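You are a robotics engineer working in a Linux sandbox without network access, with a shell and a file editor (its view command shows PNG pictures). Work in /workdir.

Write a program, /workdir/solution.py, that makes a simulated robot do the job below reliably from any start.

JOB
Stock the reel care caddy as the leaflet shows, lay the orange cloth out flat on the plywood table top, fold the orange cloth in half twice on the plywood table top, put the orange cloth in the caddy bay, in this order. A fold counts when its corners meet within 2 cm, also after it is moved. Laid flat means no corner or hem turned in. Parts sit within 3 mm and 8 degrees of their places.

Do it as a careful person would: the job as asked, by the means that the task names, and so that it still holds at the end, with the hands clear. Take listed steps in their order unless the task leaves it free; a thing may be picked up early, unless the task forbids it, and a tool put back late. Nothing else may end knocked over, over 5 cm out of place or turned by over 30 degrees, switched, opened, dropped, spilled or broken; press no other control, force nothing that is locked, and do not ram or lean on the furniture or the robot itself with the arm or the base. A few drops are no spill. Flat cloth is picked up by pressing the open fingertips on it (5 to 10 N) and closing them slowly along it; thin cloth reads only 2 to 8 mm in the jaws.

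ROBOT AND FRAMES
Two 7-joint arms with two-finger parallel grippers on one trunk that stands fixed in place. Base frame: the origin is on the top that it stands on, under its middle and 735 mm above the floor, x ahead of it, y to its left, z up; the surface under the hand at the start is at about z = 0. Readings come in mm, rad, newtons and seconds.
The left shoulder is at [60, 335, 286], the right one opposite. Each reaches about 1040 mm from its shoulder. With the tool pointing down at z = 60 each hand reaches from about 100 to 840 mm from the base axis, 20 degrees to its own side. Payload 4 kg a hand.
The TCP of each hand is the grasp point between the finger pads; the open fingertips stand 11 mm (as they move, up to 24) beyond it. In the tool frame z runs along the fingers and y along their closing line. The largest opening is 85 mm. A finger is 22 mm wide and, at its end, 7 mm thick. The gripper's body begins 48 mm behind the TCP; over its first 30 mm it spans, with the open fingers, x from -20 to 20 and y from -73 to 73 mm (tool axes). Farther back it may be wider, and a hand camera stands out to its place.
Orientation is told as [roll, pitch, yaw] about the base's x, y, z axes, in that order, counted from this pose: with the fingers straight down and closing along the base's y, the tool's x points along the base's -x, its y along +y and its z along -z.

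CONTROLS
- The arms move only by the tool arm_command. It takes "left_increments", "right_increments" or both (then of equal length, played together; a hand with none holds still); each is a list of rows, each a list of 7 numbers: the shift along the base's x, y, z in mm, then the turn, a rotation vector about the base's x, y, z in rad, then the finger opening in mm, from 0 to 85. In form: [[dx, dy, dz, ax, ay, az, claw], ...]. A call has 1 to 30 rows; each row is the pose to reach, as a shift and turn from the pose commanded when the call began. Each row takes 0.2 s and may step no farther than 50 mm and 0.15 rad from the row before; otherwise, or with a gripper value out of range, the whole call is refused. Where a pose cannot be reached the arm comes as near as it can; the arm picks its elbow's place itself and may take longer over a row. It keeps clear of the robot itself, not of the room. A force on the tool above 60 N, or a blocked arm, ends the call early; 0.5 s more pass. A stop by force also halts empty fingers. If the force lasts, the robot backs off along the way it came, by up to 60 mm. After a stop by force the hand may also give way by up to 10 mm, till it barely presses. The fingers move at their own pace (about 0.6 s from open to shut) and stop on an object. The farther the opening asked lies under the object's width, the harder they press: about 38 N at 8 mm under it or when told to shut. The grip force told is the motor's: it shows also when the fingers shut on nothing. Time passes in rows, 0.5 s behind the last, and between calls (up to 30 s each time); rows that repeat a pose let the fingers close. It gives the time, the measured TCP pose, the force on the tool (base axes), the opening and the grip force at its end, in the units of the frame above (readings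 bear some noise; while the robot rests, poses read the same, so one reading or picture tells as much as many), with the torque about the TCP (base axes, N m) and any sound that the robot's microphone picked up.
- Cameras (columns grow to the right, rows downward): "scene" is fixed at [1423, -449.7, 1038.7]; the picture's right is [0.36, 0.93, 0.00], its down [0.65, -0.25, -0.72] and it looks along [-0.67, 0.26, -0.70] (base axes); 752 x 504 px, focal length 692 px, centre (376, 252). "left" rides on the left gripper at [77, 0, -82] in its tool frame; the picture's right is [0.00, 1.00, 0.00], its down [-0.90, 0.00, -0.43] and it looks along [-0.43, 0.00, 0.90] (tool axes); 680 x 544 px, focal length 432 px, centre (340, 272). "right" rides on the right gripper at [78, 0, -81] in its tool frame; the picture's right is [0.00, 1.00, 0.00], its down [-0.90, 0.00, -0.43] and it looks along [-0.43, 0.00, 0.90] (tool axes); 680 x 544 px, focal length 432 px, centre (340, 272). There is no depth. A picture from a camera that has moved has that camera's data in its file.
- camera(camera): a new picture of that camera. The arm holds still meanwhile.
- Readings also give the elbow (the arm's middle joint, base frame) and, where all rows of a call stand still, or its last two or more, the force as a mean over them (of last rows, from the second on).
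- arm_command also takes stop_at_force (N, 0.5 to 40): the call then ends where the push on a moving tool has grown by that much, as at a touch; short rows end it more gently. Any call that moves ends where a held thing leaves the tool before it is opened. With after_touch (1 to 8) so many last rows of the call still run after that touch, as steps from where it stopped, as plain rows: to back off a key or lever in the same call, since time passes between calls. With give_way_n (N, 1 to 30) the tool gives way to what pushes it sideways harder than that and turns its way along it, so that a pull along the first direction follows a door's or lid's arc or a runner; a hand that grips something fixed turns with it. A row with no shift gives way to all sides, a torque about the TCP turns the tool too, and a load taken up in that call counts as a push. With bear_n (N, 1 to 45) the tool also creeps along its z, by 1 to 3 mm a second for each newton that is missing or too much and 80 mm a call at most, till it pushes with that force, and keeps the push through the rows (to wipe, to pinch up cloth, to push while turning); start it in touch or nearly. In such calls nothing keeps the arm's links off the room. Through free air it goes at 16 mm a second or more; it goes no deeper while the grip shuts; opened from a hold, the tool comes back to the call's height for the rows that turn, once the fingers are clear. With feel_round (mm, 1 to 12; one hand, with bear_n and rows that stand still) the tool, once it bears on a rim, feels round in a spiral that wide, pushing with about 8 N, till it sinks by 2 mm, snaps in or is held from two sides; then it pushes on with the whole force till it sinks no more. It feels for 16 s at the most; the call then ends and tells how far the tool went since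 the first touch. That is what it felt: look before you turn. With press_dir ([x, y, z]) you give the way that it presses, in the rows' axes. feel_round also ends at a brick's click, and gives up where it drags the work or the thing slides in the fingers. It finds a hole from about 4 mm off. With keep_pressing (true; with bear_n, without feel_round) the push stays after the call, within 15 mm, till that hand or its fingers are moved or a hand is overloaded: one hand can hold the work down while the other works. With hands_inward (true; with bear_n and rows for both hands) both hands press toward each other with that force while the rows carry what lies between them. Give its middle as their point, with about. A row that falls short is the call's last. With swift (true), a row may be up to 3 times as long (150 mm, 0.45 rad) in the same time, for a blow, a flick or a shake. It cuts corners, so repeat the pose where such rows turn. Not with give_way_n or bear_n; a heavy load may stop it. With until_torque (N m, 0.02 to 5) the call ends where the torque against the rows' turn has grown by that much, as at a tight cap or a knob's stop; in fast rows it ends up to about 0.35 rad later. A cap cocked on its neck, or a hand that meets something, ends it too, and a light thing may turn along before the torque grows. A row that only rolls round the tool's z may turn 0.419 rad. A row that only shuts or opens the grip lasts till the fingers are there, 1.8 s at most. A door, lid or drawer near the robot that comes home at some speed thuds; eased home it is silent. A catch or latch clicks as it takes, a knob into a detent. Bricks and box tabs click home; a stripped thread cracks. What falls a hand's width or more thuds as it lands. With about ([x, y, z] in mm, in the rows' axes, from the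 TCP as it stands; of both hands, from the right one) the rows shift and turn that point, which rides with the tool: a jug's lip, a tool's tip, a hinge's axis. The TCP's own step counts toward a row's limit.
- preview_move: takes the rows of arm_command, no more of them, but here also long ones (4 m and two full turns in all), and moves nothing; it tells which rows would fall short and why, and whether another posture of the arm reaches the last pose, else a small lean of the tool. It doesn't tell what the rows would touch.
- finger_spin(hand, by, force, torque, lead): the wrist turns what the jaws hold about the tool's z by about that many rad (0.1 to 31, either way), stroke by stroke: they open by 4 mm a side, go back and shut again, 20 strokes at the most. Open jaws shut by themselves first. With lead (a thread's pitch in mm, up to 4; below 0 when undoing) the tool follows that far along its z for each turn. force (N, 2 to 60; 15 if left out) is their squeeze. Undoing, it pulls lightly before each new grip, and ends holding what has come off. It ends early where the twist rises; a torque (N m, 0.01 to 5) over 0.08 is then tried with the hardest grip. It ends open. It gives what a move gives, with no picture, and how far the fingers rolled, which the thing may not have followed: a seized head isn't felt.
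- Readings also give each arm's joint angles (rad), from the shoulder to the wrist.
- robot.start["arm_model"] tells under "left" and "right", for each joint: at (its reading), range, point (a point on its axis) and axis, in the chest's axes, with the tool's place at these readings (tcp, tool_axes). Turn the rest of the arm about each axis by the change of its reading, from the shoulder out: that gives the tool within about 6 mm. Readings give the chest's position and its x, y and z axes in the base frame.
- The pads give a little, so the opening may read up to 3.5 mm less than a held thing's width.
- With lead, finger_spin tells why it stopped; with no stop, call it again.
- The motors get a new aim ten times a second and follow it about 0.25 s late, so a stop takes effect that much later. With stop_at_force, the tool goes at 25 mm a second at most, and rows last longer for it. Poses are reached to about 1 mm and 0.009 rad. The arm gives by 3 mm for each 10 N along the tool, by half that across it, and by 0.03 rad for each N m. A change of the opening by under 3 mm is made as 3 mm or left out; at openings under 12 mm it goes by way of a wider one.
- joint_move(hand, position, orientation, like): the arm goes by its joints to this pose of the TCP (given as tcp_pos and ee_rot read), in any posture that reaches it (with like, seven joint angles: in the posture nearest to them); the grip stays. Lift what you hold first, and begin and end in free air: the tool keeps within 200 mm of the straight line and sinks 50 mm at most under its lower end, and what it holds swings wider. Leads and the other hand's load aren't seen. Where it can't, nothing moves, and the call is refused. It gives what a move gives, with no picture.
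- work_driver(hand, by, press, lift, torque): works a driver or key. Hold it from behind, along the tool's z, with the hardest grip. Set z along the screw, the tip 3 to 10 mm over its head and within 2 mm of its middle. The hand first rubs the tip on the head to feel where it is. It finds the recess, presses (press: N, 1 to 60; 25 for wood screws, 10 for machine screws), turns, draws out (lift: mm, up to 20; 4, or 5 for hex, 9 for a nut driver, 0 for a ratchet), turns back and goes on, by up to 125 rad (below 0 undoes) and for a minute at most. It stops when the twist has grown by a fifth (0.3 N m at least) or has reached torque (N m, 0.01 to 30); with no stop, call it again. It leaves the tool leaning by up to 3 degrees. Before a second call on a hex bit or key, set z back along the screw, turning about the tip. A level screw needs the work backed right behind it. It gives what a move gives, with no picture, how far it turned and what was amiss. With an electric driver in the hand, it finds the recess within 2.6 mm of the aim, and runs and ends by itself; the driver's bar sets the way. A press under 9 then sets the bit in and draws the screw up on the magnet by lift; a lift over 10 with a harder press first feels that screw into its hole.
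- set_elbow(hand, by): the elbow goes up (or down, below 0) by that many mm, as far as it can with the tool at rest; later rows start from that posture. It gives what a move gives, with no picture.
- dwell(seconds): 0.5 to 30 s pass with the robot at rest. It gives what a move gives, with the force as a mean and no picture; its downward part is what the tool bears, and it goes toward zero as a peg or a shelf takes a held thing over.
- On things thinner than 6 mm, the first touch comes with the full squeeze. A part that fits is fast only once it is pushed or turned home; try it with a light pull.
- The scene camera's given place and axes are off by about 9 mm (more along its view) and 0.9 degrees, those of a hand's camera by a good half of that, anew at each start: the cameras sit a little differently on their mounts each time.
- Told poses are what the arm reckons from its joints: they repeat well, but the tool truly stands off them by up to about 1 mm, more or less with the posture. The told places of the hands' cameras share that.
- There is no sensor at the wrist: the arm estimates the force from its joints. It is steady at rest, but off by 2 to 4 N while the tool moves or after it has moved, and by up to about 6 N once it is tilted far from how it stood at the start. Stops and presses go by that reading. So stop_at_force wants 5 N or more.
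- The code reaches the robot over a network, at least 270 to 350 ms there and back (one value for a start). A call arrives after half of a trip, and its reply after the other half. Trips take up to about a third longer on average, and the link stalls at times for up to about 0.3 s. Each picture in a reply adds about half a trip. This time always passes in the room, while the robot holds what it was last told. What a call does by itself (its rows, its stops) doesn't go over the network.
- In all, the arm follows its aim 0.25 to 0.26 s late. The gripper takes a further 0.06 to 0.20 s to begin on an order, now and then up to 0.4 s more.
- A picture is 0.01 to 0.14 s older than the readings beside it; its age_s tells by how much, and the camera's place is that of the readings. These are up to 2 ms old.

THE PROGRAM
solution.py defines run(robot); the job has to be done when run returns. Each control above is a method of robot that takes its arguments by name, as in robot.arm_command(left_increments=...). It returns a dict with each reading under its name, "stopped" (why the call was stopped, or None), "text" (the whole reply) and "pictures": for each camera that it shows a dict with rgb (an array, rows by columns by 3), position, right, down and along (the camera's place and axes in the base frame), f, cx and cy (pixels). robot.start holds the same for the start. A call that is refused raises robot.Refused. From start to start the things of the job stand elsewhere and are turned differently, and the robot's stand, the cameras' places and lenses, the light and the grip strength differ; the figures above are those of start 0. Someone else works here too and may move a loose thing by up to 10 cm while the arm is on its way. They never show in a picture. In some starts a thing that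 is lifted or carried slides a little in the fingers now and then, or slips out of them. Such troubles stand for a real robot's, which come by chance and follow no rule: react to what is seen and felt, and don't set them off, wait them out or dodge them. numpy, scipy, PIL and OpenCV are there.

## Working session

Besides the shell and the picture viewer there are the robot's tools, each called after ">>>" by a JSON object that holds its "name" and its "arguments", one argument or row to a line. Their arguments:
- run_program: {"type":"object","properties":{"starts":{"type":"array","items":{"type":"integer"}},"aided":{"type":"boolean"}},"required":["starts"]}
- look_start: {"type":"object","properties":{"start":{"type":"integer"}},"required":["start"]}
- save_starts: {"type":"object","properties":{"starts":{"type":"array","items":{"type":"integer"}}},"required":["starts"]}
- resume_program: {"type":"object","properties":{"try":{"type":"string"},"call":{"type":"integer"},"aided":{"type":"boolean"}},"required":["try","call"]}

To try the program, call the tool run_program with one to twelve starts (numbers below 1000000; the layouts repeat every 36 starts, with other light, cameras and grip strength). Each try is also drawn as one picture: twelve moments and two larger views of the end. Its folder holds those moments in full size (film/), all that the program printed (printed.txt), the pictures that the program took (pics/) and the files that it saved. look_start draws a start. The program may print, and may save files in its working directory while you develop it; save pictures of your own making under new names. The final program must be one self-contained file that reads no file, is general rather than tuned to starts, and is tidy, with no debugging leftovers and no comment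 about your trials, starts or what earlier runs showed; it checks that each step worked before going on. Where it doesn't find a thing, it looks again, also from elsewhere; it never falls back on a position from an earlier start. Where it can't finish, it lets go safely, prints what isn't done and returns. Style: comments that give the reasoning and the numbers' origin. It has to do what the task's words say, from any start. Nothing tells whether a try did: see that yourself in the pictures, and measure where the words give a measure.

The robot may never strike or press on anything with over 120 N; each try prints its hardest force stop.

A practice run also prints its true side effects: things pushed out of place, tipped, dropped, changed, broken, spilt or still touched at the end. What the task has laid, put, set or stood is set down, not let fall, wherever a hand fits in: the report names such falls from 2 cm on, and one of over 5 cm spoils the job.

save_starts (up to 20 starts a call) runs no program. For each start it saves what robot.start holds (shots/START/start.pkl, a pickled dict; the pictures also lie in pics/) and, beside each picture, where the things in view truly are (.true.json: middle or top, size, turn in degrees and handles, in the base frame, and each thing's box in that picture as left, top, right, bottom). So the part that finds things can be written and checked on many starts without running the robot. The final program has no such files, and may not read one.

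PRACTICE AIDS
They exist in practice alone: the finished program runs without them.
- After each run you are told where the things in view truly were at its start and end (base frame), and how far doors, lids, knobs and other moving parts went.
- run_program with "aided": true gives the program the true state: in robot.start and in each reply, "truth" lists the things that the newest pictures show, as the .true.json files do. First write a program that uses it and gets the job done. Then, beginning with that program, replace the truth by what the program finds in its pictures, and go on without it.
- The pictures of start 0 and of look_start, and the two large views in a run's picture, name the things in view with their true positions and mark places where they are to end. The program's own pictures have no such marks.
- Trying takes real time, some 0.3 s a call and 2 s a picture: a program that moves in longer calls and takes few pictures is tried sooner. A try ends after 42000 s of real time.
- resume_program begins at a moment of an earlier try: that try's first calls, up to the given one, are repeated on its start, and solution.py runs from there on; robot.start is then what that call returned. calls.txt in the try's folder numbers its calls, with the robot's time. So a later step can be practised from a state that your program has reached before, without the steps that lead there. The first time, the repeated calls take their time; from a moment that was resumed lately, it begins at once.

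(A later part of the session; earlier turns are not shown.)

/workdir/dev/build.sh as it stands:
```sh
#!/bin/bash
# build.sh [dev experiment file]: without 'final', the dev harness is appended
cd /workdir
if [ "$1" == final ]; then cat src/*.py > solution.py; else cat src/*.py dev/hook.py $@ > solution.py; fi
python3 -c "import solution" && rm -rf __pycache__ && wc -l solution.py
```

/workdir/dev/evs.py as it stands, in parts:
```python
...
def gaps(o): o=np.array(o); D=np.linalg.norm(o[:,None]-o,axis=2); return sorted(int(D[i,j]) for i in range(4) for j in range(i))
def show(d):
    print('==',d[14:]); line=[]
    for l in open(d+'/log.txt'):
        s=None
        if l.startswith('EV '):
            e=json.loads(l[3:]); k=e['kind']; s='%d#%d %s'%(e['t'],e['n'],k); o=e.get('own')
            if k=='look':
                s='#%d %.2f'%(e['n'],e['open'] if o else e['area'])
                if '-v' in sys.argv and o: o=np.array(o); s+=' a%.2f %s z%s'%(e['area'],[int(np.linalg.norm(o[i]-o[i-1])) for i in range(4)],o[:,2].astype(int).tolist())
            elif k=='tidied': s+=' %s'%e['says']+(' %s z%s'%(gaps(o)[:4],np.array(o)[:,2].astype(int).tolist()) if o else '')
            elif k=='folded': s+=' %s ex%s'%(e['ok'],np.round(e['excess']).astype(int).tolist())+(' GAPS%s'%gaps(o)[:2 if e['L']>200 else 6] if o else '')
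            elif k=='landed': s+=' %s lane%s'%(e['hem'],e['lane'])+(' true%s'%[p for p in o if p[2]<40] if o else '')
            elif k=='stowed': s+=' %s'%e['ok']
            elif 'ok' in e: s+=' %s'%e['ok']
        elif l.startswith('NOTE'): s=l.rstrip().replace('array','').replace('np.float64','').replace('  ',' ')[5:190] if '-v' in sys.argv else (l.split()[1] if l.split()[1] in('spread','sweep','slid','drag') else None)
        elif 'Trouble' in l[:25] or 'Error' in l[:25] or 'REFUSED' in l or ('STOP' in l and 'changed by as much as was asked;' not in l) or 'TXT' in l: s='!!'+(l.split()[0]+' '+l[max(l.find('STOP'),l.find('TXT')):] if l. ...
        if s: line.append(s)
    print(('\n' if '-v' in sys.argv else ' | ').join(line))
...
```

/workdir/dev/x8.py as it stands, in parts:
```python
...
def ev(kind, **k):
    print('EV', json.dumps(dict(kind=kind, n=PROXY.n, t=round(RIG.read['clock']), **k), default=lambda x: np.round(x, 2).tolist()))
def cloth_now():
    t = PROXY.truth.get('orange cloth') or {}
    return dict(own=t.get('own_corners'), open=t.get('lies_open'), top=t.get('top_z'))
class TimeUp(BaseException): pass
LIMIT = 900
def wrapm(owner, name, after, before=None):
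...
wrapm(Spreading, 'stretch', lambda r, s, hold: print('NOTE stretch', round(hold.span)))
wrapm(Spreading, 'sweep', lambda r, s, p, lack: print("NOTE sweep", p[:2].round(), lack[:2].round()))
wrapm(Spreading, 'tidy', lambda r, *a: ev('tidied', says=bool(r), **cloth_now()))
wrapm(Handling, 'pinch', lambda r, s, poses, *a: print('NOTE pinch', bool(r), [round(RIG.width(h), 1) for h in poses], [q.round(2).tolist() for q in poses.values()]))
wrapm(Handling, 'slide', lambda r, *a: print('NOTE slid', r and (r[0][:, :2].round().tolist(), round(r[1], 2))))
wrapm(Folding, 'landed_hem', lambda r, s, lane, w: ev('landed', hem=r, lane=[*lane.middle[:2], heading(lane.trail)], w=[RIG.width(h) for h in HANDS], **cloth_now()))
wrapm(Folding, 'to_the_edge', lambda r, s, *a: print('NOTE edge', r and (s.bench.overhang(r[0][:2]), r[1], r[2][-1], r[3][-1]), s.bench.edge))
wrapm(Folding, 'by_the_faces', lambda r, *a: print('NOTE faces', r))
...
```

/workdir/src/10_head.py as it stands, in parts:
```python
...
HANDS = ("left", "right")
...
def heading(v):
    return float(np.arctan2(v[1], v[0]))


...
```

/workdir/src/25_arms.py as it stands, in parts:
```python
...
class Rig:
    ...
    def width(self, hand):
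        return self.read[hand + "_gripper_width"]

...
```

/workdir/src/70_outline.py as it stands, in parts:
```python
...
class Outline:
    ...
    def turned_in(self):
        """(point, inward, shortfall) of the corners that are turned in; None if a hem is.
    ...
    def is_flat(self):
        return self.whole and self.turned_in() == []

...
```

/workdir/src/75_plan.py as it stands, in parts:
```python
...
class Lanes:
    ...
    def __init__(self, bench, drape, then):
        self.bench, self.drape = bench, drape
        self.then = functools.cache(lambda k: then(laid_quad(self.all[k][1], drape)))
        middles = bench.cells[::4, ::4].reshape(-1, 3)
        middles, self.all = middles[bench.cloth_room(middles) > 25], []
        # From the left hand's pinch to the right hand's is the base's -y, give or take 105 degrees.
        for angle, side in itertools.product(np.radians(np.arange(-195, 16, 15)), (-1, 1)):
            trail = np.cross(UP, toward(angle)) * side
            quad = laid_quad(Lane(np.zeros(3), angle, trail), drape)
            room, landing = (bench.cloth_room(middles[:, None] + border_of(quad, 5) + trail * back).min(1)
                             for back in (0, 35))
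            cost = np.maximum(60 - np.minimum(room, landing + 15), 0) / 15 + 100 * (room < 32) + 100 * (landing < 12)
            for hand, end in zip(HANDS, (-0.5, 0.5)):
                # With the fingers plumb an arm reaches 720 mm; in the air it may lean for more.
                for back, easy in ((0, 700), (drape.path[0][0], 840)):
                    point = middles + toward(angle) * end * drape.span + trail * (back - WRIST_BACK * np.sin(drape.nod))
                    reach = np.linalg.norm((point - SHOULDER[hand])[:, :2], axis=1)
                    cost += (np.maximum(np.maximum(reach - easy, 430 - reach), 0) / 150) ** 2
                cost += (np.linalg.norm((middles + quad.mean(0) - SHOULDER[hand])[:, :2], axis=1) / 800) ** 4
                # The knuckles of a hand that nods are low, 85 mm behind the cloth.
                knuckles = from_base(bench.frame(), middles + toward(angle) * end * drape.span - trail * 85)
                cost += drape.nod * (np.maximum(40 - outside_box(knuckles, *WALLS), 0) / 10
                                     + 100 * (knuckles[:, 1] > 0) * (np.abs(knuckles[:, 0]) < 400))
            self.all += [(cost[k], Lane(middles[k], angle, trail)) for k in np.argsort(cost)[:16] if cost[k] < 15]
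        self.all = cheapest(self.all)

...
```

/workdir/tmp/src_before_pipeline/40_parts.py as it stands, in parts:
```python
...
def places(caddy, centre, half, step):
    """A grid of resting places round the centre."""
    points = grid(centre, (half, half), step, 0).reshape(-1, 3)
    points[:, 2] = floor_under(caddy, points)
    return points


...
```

```bash
cd /workdir; sed -i 's/100 \* (knuckles\[:, 1\] > 0) \* /100 * (knuckles[:, 1] > -40) * /' src/75_plan.py
python3 - <<'E'
p='dev/x8.py'; s=open(p).read()
s=s.replace('''lambda r, s, p, lack: print("NOTE sweep", p[:2].round(), lack[:2].round()))''','''lambda r, s, p, inward, short: print("NOTE sweep", p[:2].round(), short))''')
s=s.replace("ev('tidied', says=bool(r), **cloth_now())","ev('tidied', says=bool(r.is_flat()), faults=[(f[0][:2], f[2]) for f in r.turned_in() or []], **cloth_now())")
s=s.replace('''wrapm(Folding, 'landed_hem', lambda r, s, lane, w: ev('landed', hem=r, lane=[*lane.middle[:2], heading(lane.trail)], w=[RIG.width(h) for h in HANDS], **cloth_now()))
''','''def _carried(r, s, hold, places, step=22.0):
    if isinstance(hold, RidgeHold) and step == 18:
        RIG.robot.camera(camera='scene'); ev('landed', lane=[*places[-1][0][:2], places[-1][1]], w=[RIG.width(h) for h in HANDS], **cloth_now())
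wrapm(Handling, 'carry', _carried)
def _follow(s, ways, step):
    if len(ways) == 1 and step == 18: print('NOTE clamped', RIG.width(next(iter(ways))))
wrapm(Handling, 'follow', lambda *a: None, _follow)
wrapm(Spreading, 'spread', lambda r, s, ol, flip: print('NOTE laid', flip, s.flipped))
''')
s=s.replace("LIMIT = 900","LIMIT = 1000")
open(p,'w').write(s)
p='dev/evs.py'; s=open(p).read()
s=s.replace('''s+=' %s lane%s'%(e['hem'],e['lane'])+(' true%s'%[p for p in o if p[2]<40] if o else '')''','''s+=' w%s'%e['w']+(' gaps%s'%gaps(o)[:2] if o else '')''')
s=s.replace("('spread','sweep','slid','drag')","('spread','sweep','slid','drag','slip','clamped')")
open(p,'w').write(s)
E
cat dev/x8.py | sed -n 20,50p; for s in 0 5 1; do SEED=$s N=1 python3 dev/dry2.py $s 2>&1 | grep -v "cpu\|clamp" | cut -c1-200; done; dev/build.sh dev/x8.py
```

```text
_ri = Rig.__init__
def _rinit(self, robot):
    global RIG
    RIG = self; _ri(self, robot)
Rig.__init__ = _rinit
wrapm(Handling, 'look', lambda ol, *a, **k: ev('look', area=ol.area / SIDE ** 2, whole=bool(ol.whole), quad=ol.quad()[:, :2], **cloth_now()))
def _plans(r, self, outline, flip):
    if r: c, poses, lane, way, over = r[0]; print("NOTE spread", round(c, 2), [(fingertip(q)[:2].round(), round(np.degrees(wrap(q[3] - Hold(poses).heading - np.pi / 2, np.pi)))) for q in poses.values()], lane, "over %.1f" % over)
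wrapm(Spreading, 'spread_plans', _plans, in_time)
wrapm(Spreading, 'drag', lambda r, *a: print('NOTE drag'))
wrapm(Spreading, 'stretch', lambda r, s, hold: print('NOTE stretch', round(hold.span)))
wrapm(Spreading, 'sweep', lambda r, s, p, inward, short: print("NOTE sweep", p[:2].round(), short))
wrapm(Spreading, 'tidy', lambda r, *a: ev('tidied', says=bool(r.is_flat()), faults=[(f[0][:2], f[2]) for f in r.turned_in() or []], **cloth_now()))
wrapm(Handling, 'pinch', lambda r, s, poses, *a: print('NOTE pinch', bool(r), [round(RIG.width(h), 1) for h in poses], [q.round(2).tolist() for q in poses.values()]))
wrapm(Handling, 'slide', lambda r, *a: print('NOTE slid', r and (r[0][:, :2].round().tolist(), round(r[1], 2))))
def _carried(r, s, hold, places, step=22.0):
    if isinstance(hold, RidgeHold) and step == 18:
        RIG.robot.camera(camera='scene'); ev('landed', lane=[*places[-1][0][:2], places[-1][1]], w=[RIG.width(h) for h in HANDS], **cloth_now())
wrapm(Handling, 'carry', _carried)
def _follow(s, ways, step):
    if len(ways) == 1 and step == 18: print('NOTE clamped', RIG.width(next(iter(ways))))
wrapm(Handling, 'follow', lambda *a: None, _follow)
wrapm(Spreading, 'spread', lambda r, s, ol, flip: print('NOTE laid', flip, s.flipped))
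wrapm(Folding, 'to_the_edge', lambda r, s, *a: print('NOTE edge', r and (s.bench.overhang(r[0][:2]), r[1], r[2][-1], r[3][-1]), s.bench.edge))
wrapm(Folding, 'by_the_faces', lambda r, *a: print('NOTE faces', r))
wrapm(globals(), 'well_folded', lambda r, ol, L: ev('folded', ok=bool(r), L=L, excess=ol.excess(L, SIDE / 2), area=ol.area / SIDE ** 2, **cloth_now()))
wrapm(Folding, 'first_fold', lambda r, *a: ev('fold1', ok=bool(r)))
wrapm(Folding, 'second_fold', lambda r, *a: ev('fold2', ok=bool(r)))
wrapm(Folding, 'stow', lambda r, *a: ev('stowed', ok=bool(r), **cloth_now()))
wrapm(Bench, 'follow_caddy', lambda r, *a: print('follow_caddy', r))
def dev_run(robot):
== 0 [445.07  -2.46   0.  ]
  pinch [array([701.48,  45.38,  22.92,   0.12,   0.  ,   0.  ,  40.  ]), array([ 727.77, -159.73,   22.92,    0.12,    0.  ,    0.  ,   40.  ])]
  laid Lane(middle=array([650., -50.,   0.]), heading=np.float64(-1.5707963267948966), trail=array([ 1.,  0., -0.])) False leans [array([0., 0.]), array([0., 0.])]
  pinch [array([784.94,  98.34,  25.27,  -1.46,   0.07,  -0.61,  40.  ]), array([ 787.6 , -187.94,   25.41,    1.37,    0.07,    0.36,   40.  ])]
  fold lane Lane(middle=array([ 770., -170.,    0.]), heading=np.float64(-1.3089969389957472), trail=array([ 0.97,  0.26, -0.  ]))
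  slide right 15 lean 0.57
  slid to [ 685.1  -262.93    0.  ] turn -0.29
  slide right 22 lean 0.00
  slid to [ 605.11 -340.44    0.  ] turn -1.54
  slide right 3 lean 0.00
  slid to [ 605.11 -340.44    0.  ] turn 0.07
steps left [] clock 205 calls 63
== 5 [394.27  -2.53   0.  ]
  pinch [array([732.  ,  69.76,  24.1 ,  -0.82,   0.08,  -0.09,  40.  ]), array([580.49, -71.64,  22.92,  -0.82,   0.  ,   0.  ,  40.  ])]
  laid Lane(middle=array([610., -30.,   0.]), heading=np.float64(-1.5707963267948966), trail=array([ 1.,  0., -0.])) False leans [array([0., 0.]), array([0., 0.])]
  pinch [array([754.21, 107.71,  24.93,  -1.55,   0.  ,  -0.24,  40.  ]), array([ 759.42, -166.39,   24.93,    1.59,   -0.  ,    0.24,   40.  ])]
  fold lane Lane(middle=array([ 690., -170.,    0.]), heading=np.float64(-1.3089969389957472), trail=array([ 0.97,  0.26, -0.  ]))
  slide right 11 lean 0.03
  slid to [ 694.84 -262.36    0.  ] turn -0.25
  slide right 3 lean 0.00
  slid to [ 694.84 -262.36    0.  ] turn -0.05
  slide right 22 lean 0.00
  slid to [ 615.01 -340.04    0.  ] turn -1.54
steps left [] clock 208 calls 66
== 1 [ 313.51 -102.84   -0.79]
  pinch [array([ 436.56, -327.35,   25.41,   -0.05,    0.37,   -0.02,   40.  ]), array([ 501.35, -530.86,   22.92,    0.34,    0.  ,    0.  ,   40.  ])]
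  laid Lane(middle=array([ 370., -510.,    0.]), heading=np.float64(-1.0471975511965976), trail=array([ 0.87,  0.5 , -0.  ])) False leans [array([ 0.08, -0.24]), array([0., 0.])]
  slide right 4 lean 0.00
  slid to [ 496.68 -437.32    0.  ] turn 0.13
  pinch [array([ 422.99, -322.42,   24.93,   -0.99,    0.13,   -0.2 ,   40.  ]), array([ 574.34, -552.04,   22.92,   -0.99,    0.  ,    0.  ,   40.  ])]
  fold lane Lane(middle=array([ 510., -390.,    0.]), heading=np.float64(-0.2617993877991494), trail=array([-0.26, -0.97,  0.  ]))
  slide right 16 lean 0.00
  slid to [ 426.43 -583.99    0.  ] turn 1.04
  slide right 22 lean 0.00
  slid to [ 371.65 -638.81    0.  ] turn -1.55
steps left [] clock 208 calls 63
2553 solution.py
```

>>> {"name": "run_program", "arguments": {
  "starts": [0,2,3,9,10,13,17,22,24,15,31,28],
  "aided": true
}}

```text
start 0: the program ran to its end; ended at 1032 s after 380 calls; force stops 0; side effects: none; picture: runs/051_start0/film.png
truly, at the start (base frame, mm): grease jar middle [515.0, -77.0, 32.0], turned 42.0 degrees; polish jar middle [375.0, -77.0, 36.0], turned -42.0 degrees; cleaner bottle middle [445.0, -80.0, 52.0], turned 0.0 degrees; reel oil bottle middle [540.0, 8.0, 49.0], turned 57.0 degrees; swab tube middle [413.0, 6.0, 49.0], turned -19.0 degrees; wax stick middle [350.0, 3.0, 40.0], turned -57.0 degrees; graphite tube middle [477.0, 10.0, 46.0], turned 19.0 degrees; orange cloth middle [895.0, 69.0, 21.0], its own corners [[830.0, -16.0, 7.0], [904.0, 41.0, 1.0], [997.0, -5.0, 10.0], [840.0, 196.0, 1.0]], 29% lying open; plywood table top top [445.0, -2.0, 0.0], turned 0.0 degrees; caddy bay top [445.0, -28.0, 8.0], turned 0.0 degrees; caddy leaflet middle [418.0, 261.0, 133.0], turned 0.0 degrees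; reel care caddy middle [445.0, -2.0, 14.0], turned 0.0 degrees
truly, at the end (base frame, mm): grease jar middle [332.0, 129.0, 32.0], turned 49.0 degrees; polish jar middle [380.0, 134.0, 36.0], turned -35.0 degrees; cleaner bottle middle [422.0, 138.0, 52.0], turned 7.0 degrees; reel oil bottle middle [463.0, 143.0, 49.0], turned 63.0 degrees; swab tube middle [498.0, 147.0, 49.0], turned 127.0 degrees; wax stick middle [443.0, -240.0, 32.0], turned 179.0 degrees; graphite tube middle [557.0, 153.0, 46.0], turned 23.0 degrees; orange cloth middle [785.0, -165.0, 7.0], its own corners [[821.0, -338.0, 17.0], [718.0, -288.0, 10.0], [792.0, 0.0, 2.0], [884.0, -124.0, 9.0]], 53% lying open; plywood table top top [445.0, -2.0, 0.0], turned 0.0 degrees; caddy bay top [453.0, 8.0, 8.0], turned 6.0 degrees; caddy leaflet middle [415.0, 272.0, 133.0], turned 3.0 degrees

start 2: the program ran to its end; ended at 703 s after 275 calls; force stops 0; side effects: none; picture: runs/051_start2/film.png
truly, at the start (base frame, mm): grease jar middle [515.0, -77.0, 32.0], turned 42.0 degrees; polish jar middle [375.0, -77.0, 36.0], turned -42.0 degrees; cleaner bottle middle [445.0, -80.0, 52.0], turned 0.0 degrees; reel oil bottle middle [540.0, 8.0, 49.0], turned 57.0 degrees; swab tube middle [413.0, 6.0, 49.0], turned -19.0 degrees; wax stick middle [350.0, 3.0, 40.0], turned -57.0 degrees; graphite tube middle [477.0, 10.0, 46.0], turned 19.0 degrees; orange cloth middle [860.0, -2.0, 21.0], its own corners [[811.0, -85.0, 17.0], [878.0, -20.0, 1.0], [944.0, -46.0, 1.0], [778.0, 64.0, 1.0]], 25% lying open; plywood table top top [445.0, -2.0, 0.0], turned 0.0 degrees; caddy bay top [445.0, -28.0, 8.0], turned 0.0 degrees; caddy leaflet middle [477.0, 276.0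, 133.0], turned 0.0 degrees; reel care caddy middle [445.0, -2.0, 14.0], turned 0.0 degrees
truly, at the end (base frame, mm): grease jar middle [338.0, 107.0, 32.0], turned 42.0 degrees; polish jar middle [387.0, 106.0, 36.0], turned -42.0 degrees; cleaner bottle middle [429.0, 107.0, 52.0], turned 0.0 degrees; reel oil bottle middle [469.0, 106.0, 49.0], turned 57.0 degrees; swab tube middle [505.0, 107.0, 49.0], turned -19.0 degrees; wax stick middle [537.0, 106.0, 40.0], turned -57.0 degrees; graphite tube middle [565.0, 107.0, 46.0], turned 18.0 degrees; orange cloth middle [458.0, -28.0, 12.0], its own corners [[522.0, 48.0, 24.0], [528.0, 50.0, 11.0], [526.0, 51.0, 10.0], [534.0, 49.0, 9.0]], 26% lying open; plywood table top top [445.0, -2.0, 0.0], turned 0.0 degrees; caddy bay top [445.0, -28.0, 8.0], turned 0.0 degrees; caddy leaflet middle [477.0, 276.0, 133.0], turned 0.0 degrees

start 3: the program ran to its end; ended at 967 s after 372 calls; force stops 0; side effects: none; picture: runs/051_start3/film.png
truly, at the start (base frame, mm): grease jar middle [515.0, -77.0, 32.0], turned 42.0 degrees; polish jar middle [375.0, -77.0, 36.0], turned -42.0 degrees; cleaner bottle middle [445.0, -80.0, 52.0], turned 0.0 degrees; reel oil bottle middle [540.0, 8.0, 49.0], turned 57.0 degrees; swab tube middle [413.0, 6.0, 49.0], turned -19.0 degrees; wax stick middle [350.0, 3.0, 40.0], turned -57.0 degrees; graphite tube middle [477.0, 10.0, 46.0], turned 19.0 degrees; orange cloth middle [885.0, 43.0, 22.0], its own corners [[837.0, -48.0, 8.0], [886.0, 22.0, 1.0], [945.0, 14.0, 1.0], [793.0, 123.0, 1.0]], 24% lying open; plywood table top top [445.0, -2.0, 0.0], turned 0.0 degrees; caddy bay top [445.0, -28.0, 8.0], turned 0.0 degrees; caddy leaflet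 middle [464.0, 256.0, 133.0], turned 0.0 degrees; reel care caddy middle [445.0, -2.0, 14.0], turned 0.0 degrees
truly, at the end (base frame, mm): grease jar middle [328.0, 144.0, 32.0], turned 37.0 degrees; polish jar middle [376.0, 146.0, 36.0], turned -40.0 degrees; cleaner bottle middle [419.0, 146.0, 52.0], turned 2.0 degrees; reel oil bottle middle [459.0, 149.0, 49.0], turned 55.0 degrees; swab tube middle [495.0, 149.0, 49.0], turned -17.0 degrees; wax stick middle [526.0, 151.0, 40.0], turned -55.0 degrees; graphite tube middle [554.0, 151.0, 46.0], turned 19.0 degrees; orange cloth middle [452.0, 11.0, 13.0], its own corners [[516.0, 91.0, 19.0], [513.0, 87.0, 20.0], [524.0, 92.0, 9.0], [521.0, 84.0, 18.0]], 25% lying open; plywood table top top [445.0, -2.0, 0.0], turned 0.0 degrees; caddy bay top [439.0, 14.0, 8.0], turned 2.0 degrees; caddy leaflet middle [461.0, 272.0, 133.0], turned 2.0 degrees

start 9: the program ran to its end; ended at 1118 s after 402 calls; force stops 0; side effects: none; picture: runs/051_start9/film.png
truly, at the start (base frame, mm): grease jar middle [515.0, -77.0, 32.0], turned 42.0 degrees; polish jar middle [375.0, -77.0, 36.0], turned -42.0 degrees; cleaner bottle middle [445.0, -80.0, 52.0], turned 0.0 degrees; reel oil bottle middle [540.0, 8.0, 49.0], turned 57.0 degrees; swab tube middle [413.0, 6.0, 49.0], turned -19.0 degrees; wax stick middle [350.0, 3.0, 40.0], turned -57.0 degrees; graphite tube middle [477.0, 10.0, 46.0], turned 19.0 degrees; orange cloth middle [849.0, 63.0, 20.0], its own corners [[785.0, -15.0, 12.0], [856.0, 33.0, 4.0], [890.0, 32.0, 3.0], [761.0, 161.0, 1.0]], 28% lying open; plywood table top top [445.0, -2.0, 0.0], turned 0.0 degrees; caddy bay top [445.0, -28.0, 8.0], turned 0.0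 degrees; caddy leaflet middle [451.0, 268.0, 133.0], turned -1.0 degrees; reel care caddy middle [445.0, -2.0, 14.0], turned 0.0 degrees
truly, at the end (base frame, mm): grease jar middle [338.0, 107.0, 32.0], turned 41.0 degrees; polish jar middle [387.0, 107.0, 36.0], turned -42.0 degrees; cleaner bottle middle [429.0, 107.0, 52.0], turned 0.0 degrees; reel oil bottle middle [470.0, 106.0, 49.0], turned 57.0 degrees; swab tube middle [505.0, 107.0, 49.0], turned -19.0 degrees; wax stick middle [537.0, 107.0, 40.0], turned -58.0 degrees; graphite tube middle [565.0, 106.0, 46.0], turned 19.0 degrees; orange cloth middle [465.0, -26.0, 14.0], its own corners [[538.0, 37.0, 28.0], [530.0, 37.0, 13.0], [546.0, 42.0, 20.0], [545.0, 22.0, 16.0]], 26% lying open; plywood table top top [445.0, -2.0, 0.0], turned 0.0 degrees; caddy bay top [445.0, -28.0, 8.0], turned 0.0 degrees; caddy leaflet middle [492.0, 292.0, 133.0], turned -9.0 degrees

start 10: the program ran to its end; ended at 728 s after 283 calls; force stops 0; side effects: none; picture: runs/051_start10/film.png
truly, at the start (base frame, mm): grease jar middle [515.0, -77.0, 32.0], turned 42.0 degrees; polish jar middle [375.0, -77.0, 36.0], turned -42.0 degrees; cleaner bottle middle [445.0, -80.0, 52.0], turned 0.0 degrees; reel oil bottle middle [540.0, 8.0, 49.0], turned 57.0 degrees; swab tube middle [413.0, 6.0, 49.0], turned -19.0 degrees; wax stick middle [350.0, 3.0, 40.0], turned -57.0 degrees; graphite tube middle [477.0, 10.0, 46.0], turned 19.0 degrees; orange cloth middle [872.0, -4.0, 21.0], its own corners [[808.0, -84.0, 10.0], [889.0, -30.0, 2.0], [961.0, -72.0, 8.0], [794.0, 85.0, 1.0]], 24% lying open; plywood table top top [445.0, -2.0, 0.0], turned 0.0 degrees; caddy bay top [445.0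, -28.0, 8.0], turned 0.0 degrees; caddy leaflet middle [463.0, 258.0, 133.0], turned -1.0 degrees; reel care caddy middle [445.0, -2.0, 14.0], turned 0.0 degrees
truly, at the end (base frame, mm): grease jar middle [339.0, 106.0, 32.0], turned 42.0 degrees; polish jar middle [387.0, 106.0, 36.0], turned -42.0 degrees; cleaner bottle middle [429.0, 106.0, 52.0], turned 0.0 degrees; reel oil bottle middle [470.0, 106.0, 49.0], turned 57.0 degrees; swab tube middle [505.0, 106.0, 49.0], turned -19.0 degrees; wax stick middle [537.0, 106.0, 40.0], turned -58.0 degrees; graphite tube middle [565.0, 106.0, 46.0], turned 20.0 degrees; orange cloth middle [457.0, -29.0, 12.0], its own corners [[530.0, 52.0, 11.0], [530.0, 49.0, 9.0], [523.0, 46.0, 14.0], [524.0, 46.0, 12.0]], 26% lying open; plywood table top top [445.0, -2.0, 0.0], turned 0.0 degrees; caddy bay top [445.0, -28.0, 8.0], turned 0.0 degrees; caddy leaflet middle [463.0, 258.0, 133.0], turned -1.0 degrees

start 13: the program ran to its end; ended at 1064 s after 390 calls; force stops 0; side effects: none; picture: runs/051_start13/film.png
truly, at the start (base frame, mm): grease jar middle [515.0, -77.0, 32.0], turned 42.0 degrees; polish jar middle [375.0, -77.0, 36.0], turned -42.0 degrees; cleaner bottle middle [445.0, -80.0, 52.0], turned 0.0 degrees; reel oil bottle middle [540.0, 8.0, 49.0], turned 57.0 degrees; swab tube middle [413.0, 6.0, 49.0], turned -19.0 degrees; wax stick middle [350.0, 3.0, 40.0], turned -57.0 degrees; graphite tube middle [477.0, 10.0, 46.0], turned 19.0 degrees; orange cloth middle [904.0, -7.0, 21.0], its own corners [[831.0, -73.0, 6.0], [920.0, -44.0, 2.0], [961.0, -86.0, 1.0], [839.0, 77.0, 1.0]], 23% lying open; plywood table top top [445.0, -2.0, 0.0], turned 0.0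 degrees; caddy bay top [445.0, -28.0, 8.0], turned 0.0 degrees; caddy leaflet middle [459.0, 265.0, 133.0], turned -4.0 degrees; reel care caddy middle [445.0, -2.0, 14.0], turned 0.0 degrees
truly, at the end (base frame, mm): grease jar middle [339.0, 106.0, 32.0], turned 41.0 degrees; polish jar middle [386.0, 106.0, 36.0], turned -42.0 degrees; cleaner bottle middle [429.0, 105.0, 52.0], turned -1.0 degrees; reel oil bottle middle [470.0, 105.0, 49.0], turned 57.0 degrees; swab tube middle [505.0, 105.0, 49.0], turned -20.0 degrees; wax stick middle [537.0, 104.0, 40.0], turned -57.0 degrees; graphite tube middle [565.0, 104.0, 46.0], turned 18.0 degrees; orange cloth middle [461.0, -30.0, 12.0], its own corners [[536.0, 45.0, 9.0], [534.0, 44.0, 12.0], [531.0, 49.0, 14.0], [529.0, 41.0, 19.0]], 26% lying open; plywood table top top [445.0, -2.0, 0.0], turned 0.0 degrees; caddy bay top [445.0, -29.0, 8.0], turned 0.0 degrees; caddy leaflet middle [462.0, 281.0, 133.0], turned -7.0 degrees

start 17: the program ran to its end; ended at 617 s after 248 calls; force stops 0; side effects: none; picture: runs/051_start17/film.png
truly, at the start (base frame, mm): grease jar middle [515.0, -77.0, 32.0], turned 42.0 degrees; polish jar middle [375.0, -77.0, 36.0], turned -42.0 degrees; cleaner bottle middle [445.0, -80.0, 52.0], turned 0.0 degrees; reel oil bottle middle [540.0, 8.0, 49.0], turned 57.0 degrees; swab tube middle [413.0, 6.0, 49.0], turned -19.0 degrees; wax stick middle [350.0, 3.0, 40.0], turned -57.0 degrees; graphite tube middle [477.0, 10.0, 46.0], turned 19.0 degrees; orange cloth middle [885.0, -16.0, 20.0], its own corners [[817.0, -101.0, 1.0], [888.0, -43.0, 1.0], [982.0, -60.0, 44.0], [839.0, 119.0, 1.0]], 30% lying open; plywood table top top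 [445.0, -2.0, 0.0], turned 0.0 degrees; caddy bay top [445.0, -28.0, 8.0], turned 0.0 degrees; caddy leaflet middle [429.0, 280.0, 133.0], turned 2.0 degrees; reel care caddy middle [445.0, -2.0, 14.0], turned 0.0 degrees
truly, at the end (base frame, mm): grease jar middle [339.0, 108.0, 32.0], turned 41.0 degrees; polish jar middle [387.0, 108.0, 36.0], turned -42.0 degrees; cleaner bottle middle [430.0, 107.0, 52.0], turned 0.0 degrees; reel oil bottle middle [469.0, 108.0, 49.0], turned 56.0 degrees; swab tube middle [506.0, 107.0, 49.0], turned -19.0 degrees; wax stick middle [537.0, 107.0, 40.0], turned -58.0 degrees; graphite tube middle [565.0, 107.0, 46.0], turned 18.0 degrees; orange cloth middle [463.0, -27.0, 13.0], its own corners [[549.0, 31.0, 22.0], [533.0, 41.0, 13.0], [533.0, 50.0, 12.0], [537.0, 54.0, 11.0]], 27% lying open; plywood table top top [445.0, -2.0, 0.0], turned 0.0 degrees; caddy bay top [446.0, -27.0, 8.0], turned 0.0 degrees; caddy leaflet middle [428.0, 264.0, 133.0], turned 1.0 degrees

start 22: the program ran to its end; ended at 1031 s after 379 calls; force stops 0; side effects: none; picture: runs/051_start22/film.png
truly, at the start (base frame, mm): grease jar middle [515.0, -77.0, 32.0], turned 42.0 degrees; polish jar middle [375.0, -77.0, 36.0], turned -42.0 degrees; cleaner bottle middle [445.0, -80.0, 52.0], turned 0.0 degrees; reel oil bottle middle [540.0, 8.0, 49.0], turned 57.0 degrees; swab tube middle [413.0, 6.0, 49.0], turned -19.0 degrees; wax stick middle [350.0, 3.0, 40.0], turned -57.0 degrees; graphite tube middle [477.0, 10.0, 46.0], turned 19.0 degrees; orange cloth middle [852.0, -14.0, 20.0], its own corners [[796.0, -104.0, 3.0], [863.0, -46.0, 2.0], [912.0, -45.0, 1.0], [766.0, 65.0, 1.0]], 26% lying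 open; plywood table top top [445.0, -2.0, 0.0], turned 0.0 degrees; caddy bay top [445.0, -28.0, 8.0], turned 0.0 degrees; caddy leaflet middle [442.0, 285.0, 133.0], turned 0.0 degrees; reel care caddy middle [445.0, -2.0, 14.0], turned 0.0 degrees
truly, at the end (base frame, mm): grease jar middle [338.0, 105.0, 32.0], turned 42.0 degrees; polish jar middle [386.0, 105.0, 36.0], turned -42.0 degrees; cleaner bottle middle [430.0, 105.0, 52.0], turned 0.0 degrees; reel oil bottle middle [470.0, 105.0, 49.0], turned 57.0 degrees; swab tube middle [505.0, 105.0, 49.0], turned -19.0 degrees; wax stick middle [537.0, 104.0, 40.0], turned -58.0 degrees; graphite tube middle [565.0, 104.0, 46.0], turned 17.0 degrees; orange cloth middle [788.0, -108.0, 3.0], its own corners [[943.0, -259.0, 9.0], [937.0, 48.0, 2.0], [667.0, 3.0, 1.0], [643.0, -244.0, 1.0]], 94% lying open; plywood table top top [445.0, -2.0, 0.0], turned 0.0 degrees; caddy bay top [445.0, -29.0, 8.0], turned 0.0 degrees; caddy leaflet middle [457.0, 314.0, 133.0], turned -6.0 degrees

start 24: the program ran to its end; ended at 1130 s after 427 calls; force stops 0; side effects: none; picture: runs/051_start24/film.png
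truly, at the start (base frame, mm): grease jar middle [465.0, -77.0, 32.0], turned 42.0 degrees; polish jar middle [325.0, -77.0, 36.0], turned -42.0 degrees; cleaner bottle middle [395.0, -80.0, 52.0], turned 0.0 degrees; reel oil bottle middle [490.0, 8.0, 49.0], turned 57.0 degrees; swab tube middle [363.0, 6.0, 49.0], turned -19.0 degrees; wax stick middle [300.0, 3.0, 40.0], turned -57.0 degrees; graphite tube middle [427.0, 10.0, 46.0], turned 19.0 degrees; orange cloth middle [845.0, 69.0, 23.0], its own corners [[796.0, -14.0, 8.0], [857.0, 46.0, 1.0], [923.0, 28.0, 1.0], [770.0, 147.0, 1.0]], 23% lying open; plywood table top top [395.0, -2.0, 0.0], turned 0.0 degrees; caddy bay top [395.0, -28.0, 8.0], turned 0.0 degrees; caddy leaflet middle [401.0, 266.0, 133.0], turned 0.0 degrees; reel care caddy middle [395.0, -2.0, 14.0], turned 0.0 degrees
truly, at the end (base frame, mm): grease jar middle [289.0, 105.0, 32.0], turned 41.0 degrees; polish jar middle [337.0, 106.0, 36.0], turned -42.0 degrees; cleaner bottle middle [380.0, 104.0, 52.0], turned 0.0 degrees; reel oil bottle middle [420.0, 105.0, 49.0], turned 56.0 degrees; swab tube middle [456.0, 104.0, 49.0], turned -19.0 degrees; wax stick middle [487.0, 104.0, 40.0], turned -58.0 degrees; graphite tube middle [515.0, 105.0, 46.0], turned 18.0 degrees; orange cloth middle [408.0, -33.0, 13.0], its own corners [[475.0, 47.0, 20.0], [480.0, 34.0, 25.0], [489.0, 45.0, 9.0], [472.0, 24.0, 26.0]], 27% lying open; plywood table top top [395.0, -2.0, 0.0], turned 0.0 degrees; caddy bay top [395.0, -29.0, 8.0], turned 0.0 degrees; caddy leaflet middle [401.0, 266.0, 133.0], turned 0.0 degrees

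start 15: the program ran to its end; ended at 1260 s after 441 calls; force stops 0; side effects: none; picture: runs/051_start15/film.png
truly, at the start (base frame, mm): grease jar middle [310.0, -206.0, 32.0], turned -3.0 degrees; polish jar middle [211.0, -107.0, 36.0], turned -87.0 degrees; cleaner bottle middle [258.0, -159.0, 52.0], turned -45.0 degrees; reel oil bottle middle [388.0, -164.0, 49.0], turned 12.0 degrees; swab tube middle [296.0, -76.0, 49.0], turned -64.0 degrees; wax stick middle [250.0, -33.0, 40.0], turned -102.0 degrees; graphite tube middle [344.0, -118.0, 46.0], turned -26.0 degrees; orange cloth middle [617.0, -402.0, 21.0], its own corners [[527.0, -444.0, 5.0], [609.0, -433.0, 1.0], [697.0, -499.0, 40.0], [618.0, -274.0, 1.0]], 30% lying open; plywood table top top [313.0, -104.0, 0.0], turned -45.0 degrees; caddy bay top [295.0, -122.0, 8.0], turned -45.0 degrees; caddy leaflet middle [472.0, 108.0, 133.0], turned -42.0 degrees; reel care caddy middle [313.0, -104.0, 14.0], turned -45.0 degrees
truly, at the end (base frame, mm): grease jar middle [314.0, 48.0, 32.0], turned -3.0 degrees; polish jar middle [348.0, 14.0, 36.0], turned -87.0 degrees; cleaner bottle middle [378.0, -16.0, 52.0], turned -45.0 degrees; reel oil bottle middle [407.0, -45.0, 49.0], turned 12.0 degrees; swab tube middle [432.0, -70.0, 49.0], turned -65.0 degrees; wax stick middle [453.0, -92.0, 40.0], turned -102.0 degrees; graphite tube middle [474.0, -112.0, 46.0], turned -27.0 degrees; orange cloth middle [308.0, -136.0, 13.0], its own corners [[415.0, -138.0, 9.0], [400.0, -134.0, 27.0], [412.0, -130.0, 16.0], [413.0, -141.0, 13.0]], 26% lying open; plywood table top top [313.0, -104.0, 0.0], turned -45.0 degrees; caddy bay top [295.0, -123.0, 8.0], turned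 -45.0 degrees

start 31: the program ran to its end; ended at 942 s after 341 calls; force stops 0; side effects: none; picture: runs/051_start31/film.png
truly, at the start (base frame, mm): grease jar middle [274.0, -312.0, 32.0], turned -3.0 degrees; polish jar middle [175.0, -214.0, 36.0], turned -87.0 degrees; cleaner bottle middle [223.0, -265.0, 52.0], turned -45.0 degrees; reel oil bottle middle [352.0, -270.0, 49.0], turned 12.0 degrees; swab tube middle [261.0, -182.0, 49.0], turned -64.0 degrees; wax stick middle [214.0, -139.0, 40.0], turned -102.0 degrees; graphite tube middle [309.0, -224.0, 46.0], turned -26.0 degrees; orange cloth middle [617.0, -481.0, 22.0], its own corners [[520.0, -480.0, 7.0], [599.0, -493.0, 1.0], [615.0, -552.0, 10.0], [647.0, -352.0, 1.0]], 26% lying open; plywood table top top [278.0, -210.0, 0.0], turned -45.0 degrees; caddy bay top [260.0, -228.0, 8.0], turned -45.0 degrees; caddy leaflet middle [469.0, -18.0, 133.0], turned -40.0 degrees; reel care caddy middle [278.0, -210.0, 14.0], turned -45.0 degrees
truly, at the end (base frame, mm): grease jar middle [277.0, -50.0, 32.0], turned -3.0 degrees; polish jar middle [311.0, -84.0, 36.0], turned -87.0 degrees; cleaner bottle middle [342.0, -115.0, 52.0], turned -46.0 degrees; reel oil bottle middle [369.0, -144.0, 49.0], turned 11.0 degrees; swab tube middle [394.0, -169.0, 49.0], turned -64.0 degrees; wax stick middle [417.0, -191.0, 40.0], turned -104.0 degrees; graphite tube middle [436.0, -212.0, 46.0], turned -35.0 degrees; orange cloth middle [261.0, -221.0, 13.0], its own corners [[369.0, -220.0, 15.0], [362.0, -236.0, 16.0], [364.0, -233.0, 9.0], [360.0, -227.0, 17.0]], 26% lying open; plywood table top top [278.0, -210.0, 0.0], turned -45.0 degrees; caddy bay top [256.0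, -220.0, 8.0], turned -46.0 degrees

start 28: the program ran to its end; ended at 1077 s after 399 calls; force stops 0; side effects: none; picture: runs/051_start28/film.png
truly, at the start (base frame, mm): grease jar middle [515.0, -77.0, 32.0], turned 42.0 degrees; polish jar middle [375.0, -77.0, 36.0], turned -42.0 degrees; cleaner bottle middle [445.0, -80.0, 52.0], turned 0.0 degrees; reel oil bottle middle [540.0, 8.0, 49.0], turned 57.0 degrees; swab tube middle [413.0, 6.0, 49.0], turned -19.0 degrees; wax stick middle [350.0, 3.0, 40.0], turned -57.0 degrees; graphite tube middle [477.0, 10.0, 46.0], turned 19.0 degrees; orange cloth middle [878.0, 74.0, 22.0], its own corners [[831.0, -13.0, 7.0], [898.0, 46.0, 2.0], [954.0, 10.0, 1.0], [810.0, 163.0, 1.0]], 22% lying open; plywood table top top [445.0, -2.0, 0.0], turned 0.0 degrees; caddy bay top [445.0, -28.0, 8.0], turned 0.0 degrees; caddy leaflet middle [461.0, 257.0, 133.0], turned 0.0 degrees; reel care caddy middle [445.0, -2.0, 14.0], turned 0.0 degrees
truly, at the end (base frame, mm): grease jar middle [337.0, 106.0, 32.0], turned 40.0 degrees; polish jar middle [385.0, 104.0, 36.0], turned -43.0 degrees; cleaner bottle middle [429.0, 103.0, 52.0], turned -1.0 degrees; reel oil bottle middle [469.0, 102.0, 49.0], turned 55.0 degrees; swab tube middle [504.0, 101.0, 49.0], turned -20.0 degrees; wax stick middle [536.0, 101.0, 40.0], turned -59.0 degrees; graphite tube middle [564.0, 100.0, 46.0], turned 18.0 degrees; orange cloth middle [756.0, -63.0, 2.0], its own corners [[894.0, 104.0, 1.0], [620.0, 53.0, 3.0], [614.0, -233.0, 1.0], [915.0, -195.0, 12.0]], 97% lying open; plywood table top top [445.0, -2.0, 0.0], turned 0.0 degrees; caddy bay top [441.0, -31.0, 8.0], turned -1.0 degrees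; caddy leaflet middle [463.0, 258.0, 133.0], turned -1.0 degrees
```

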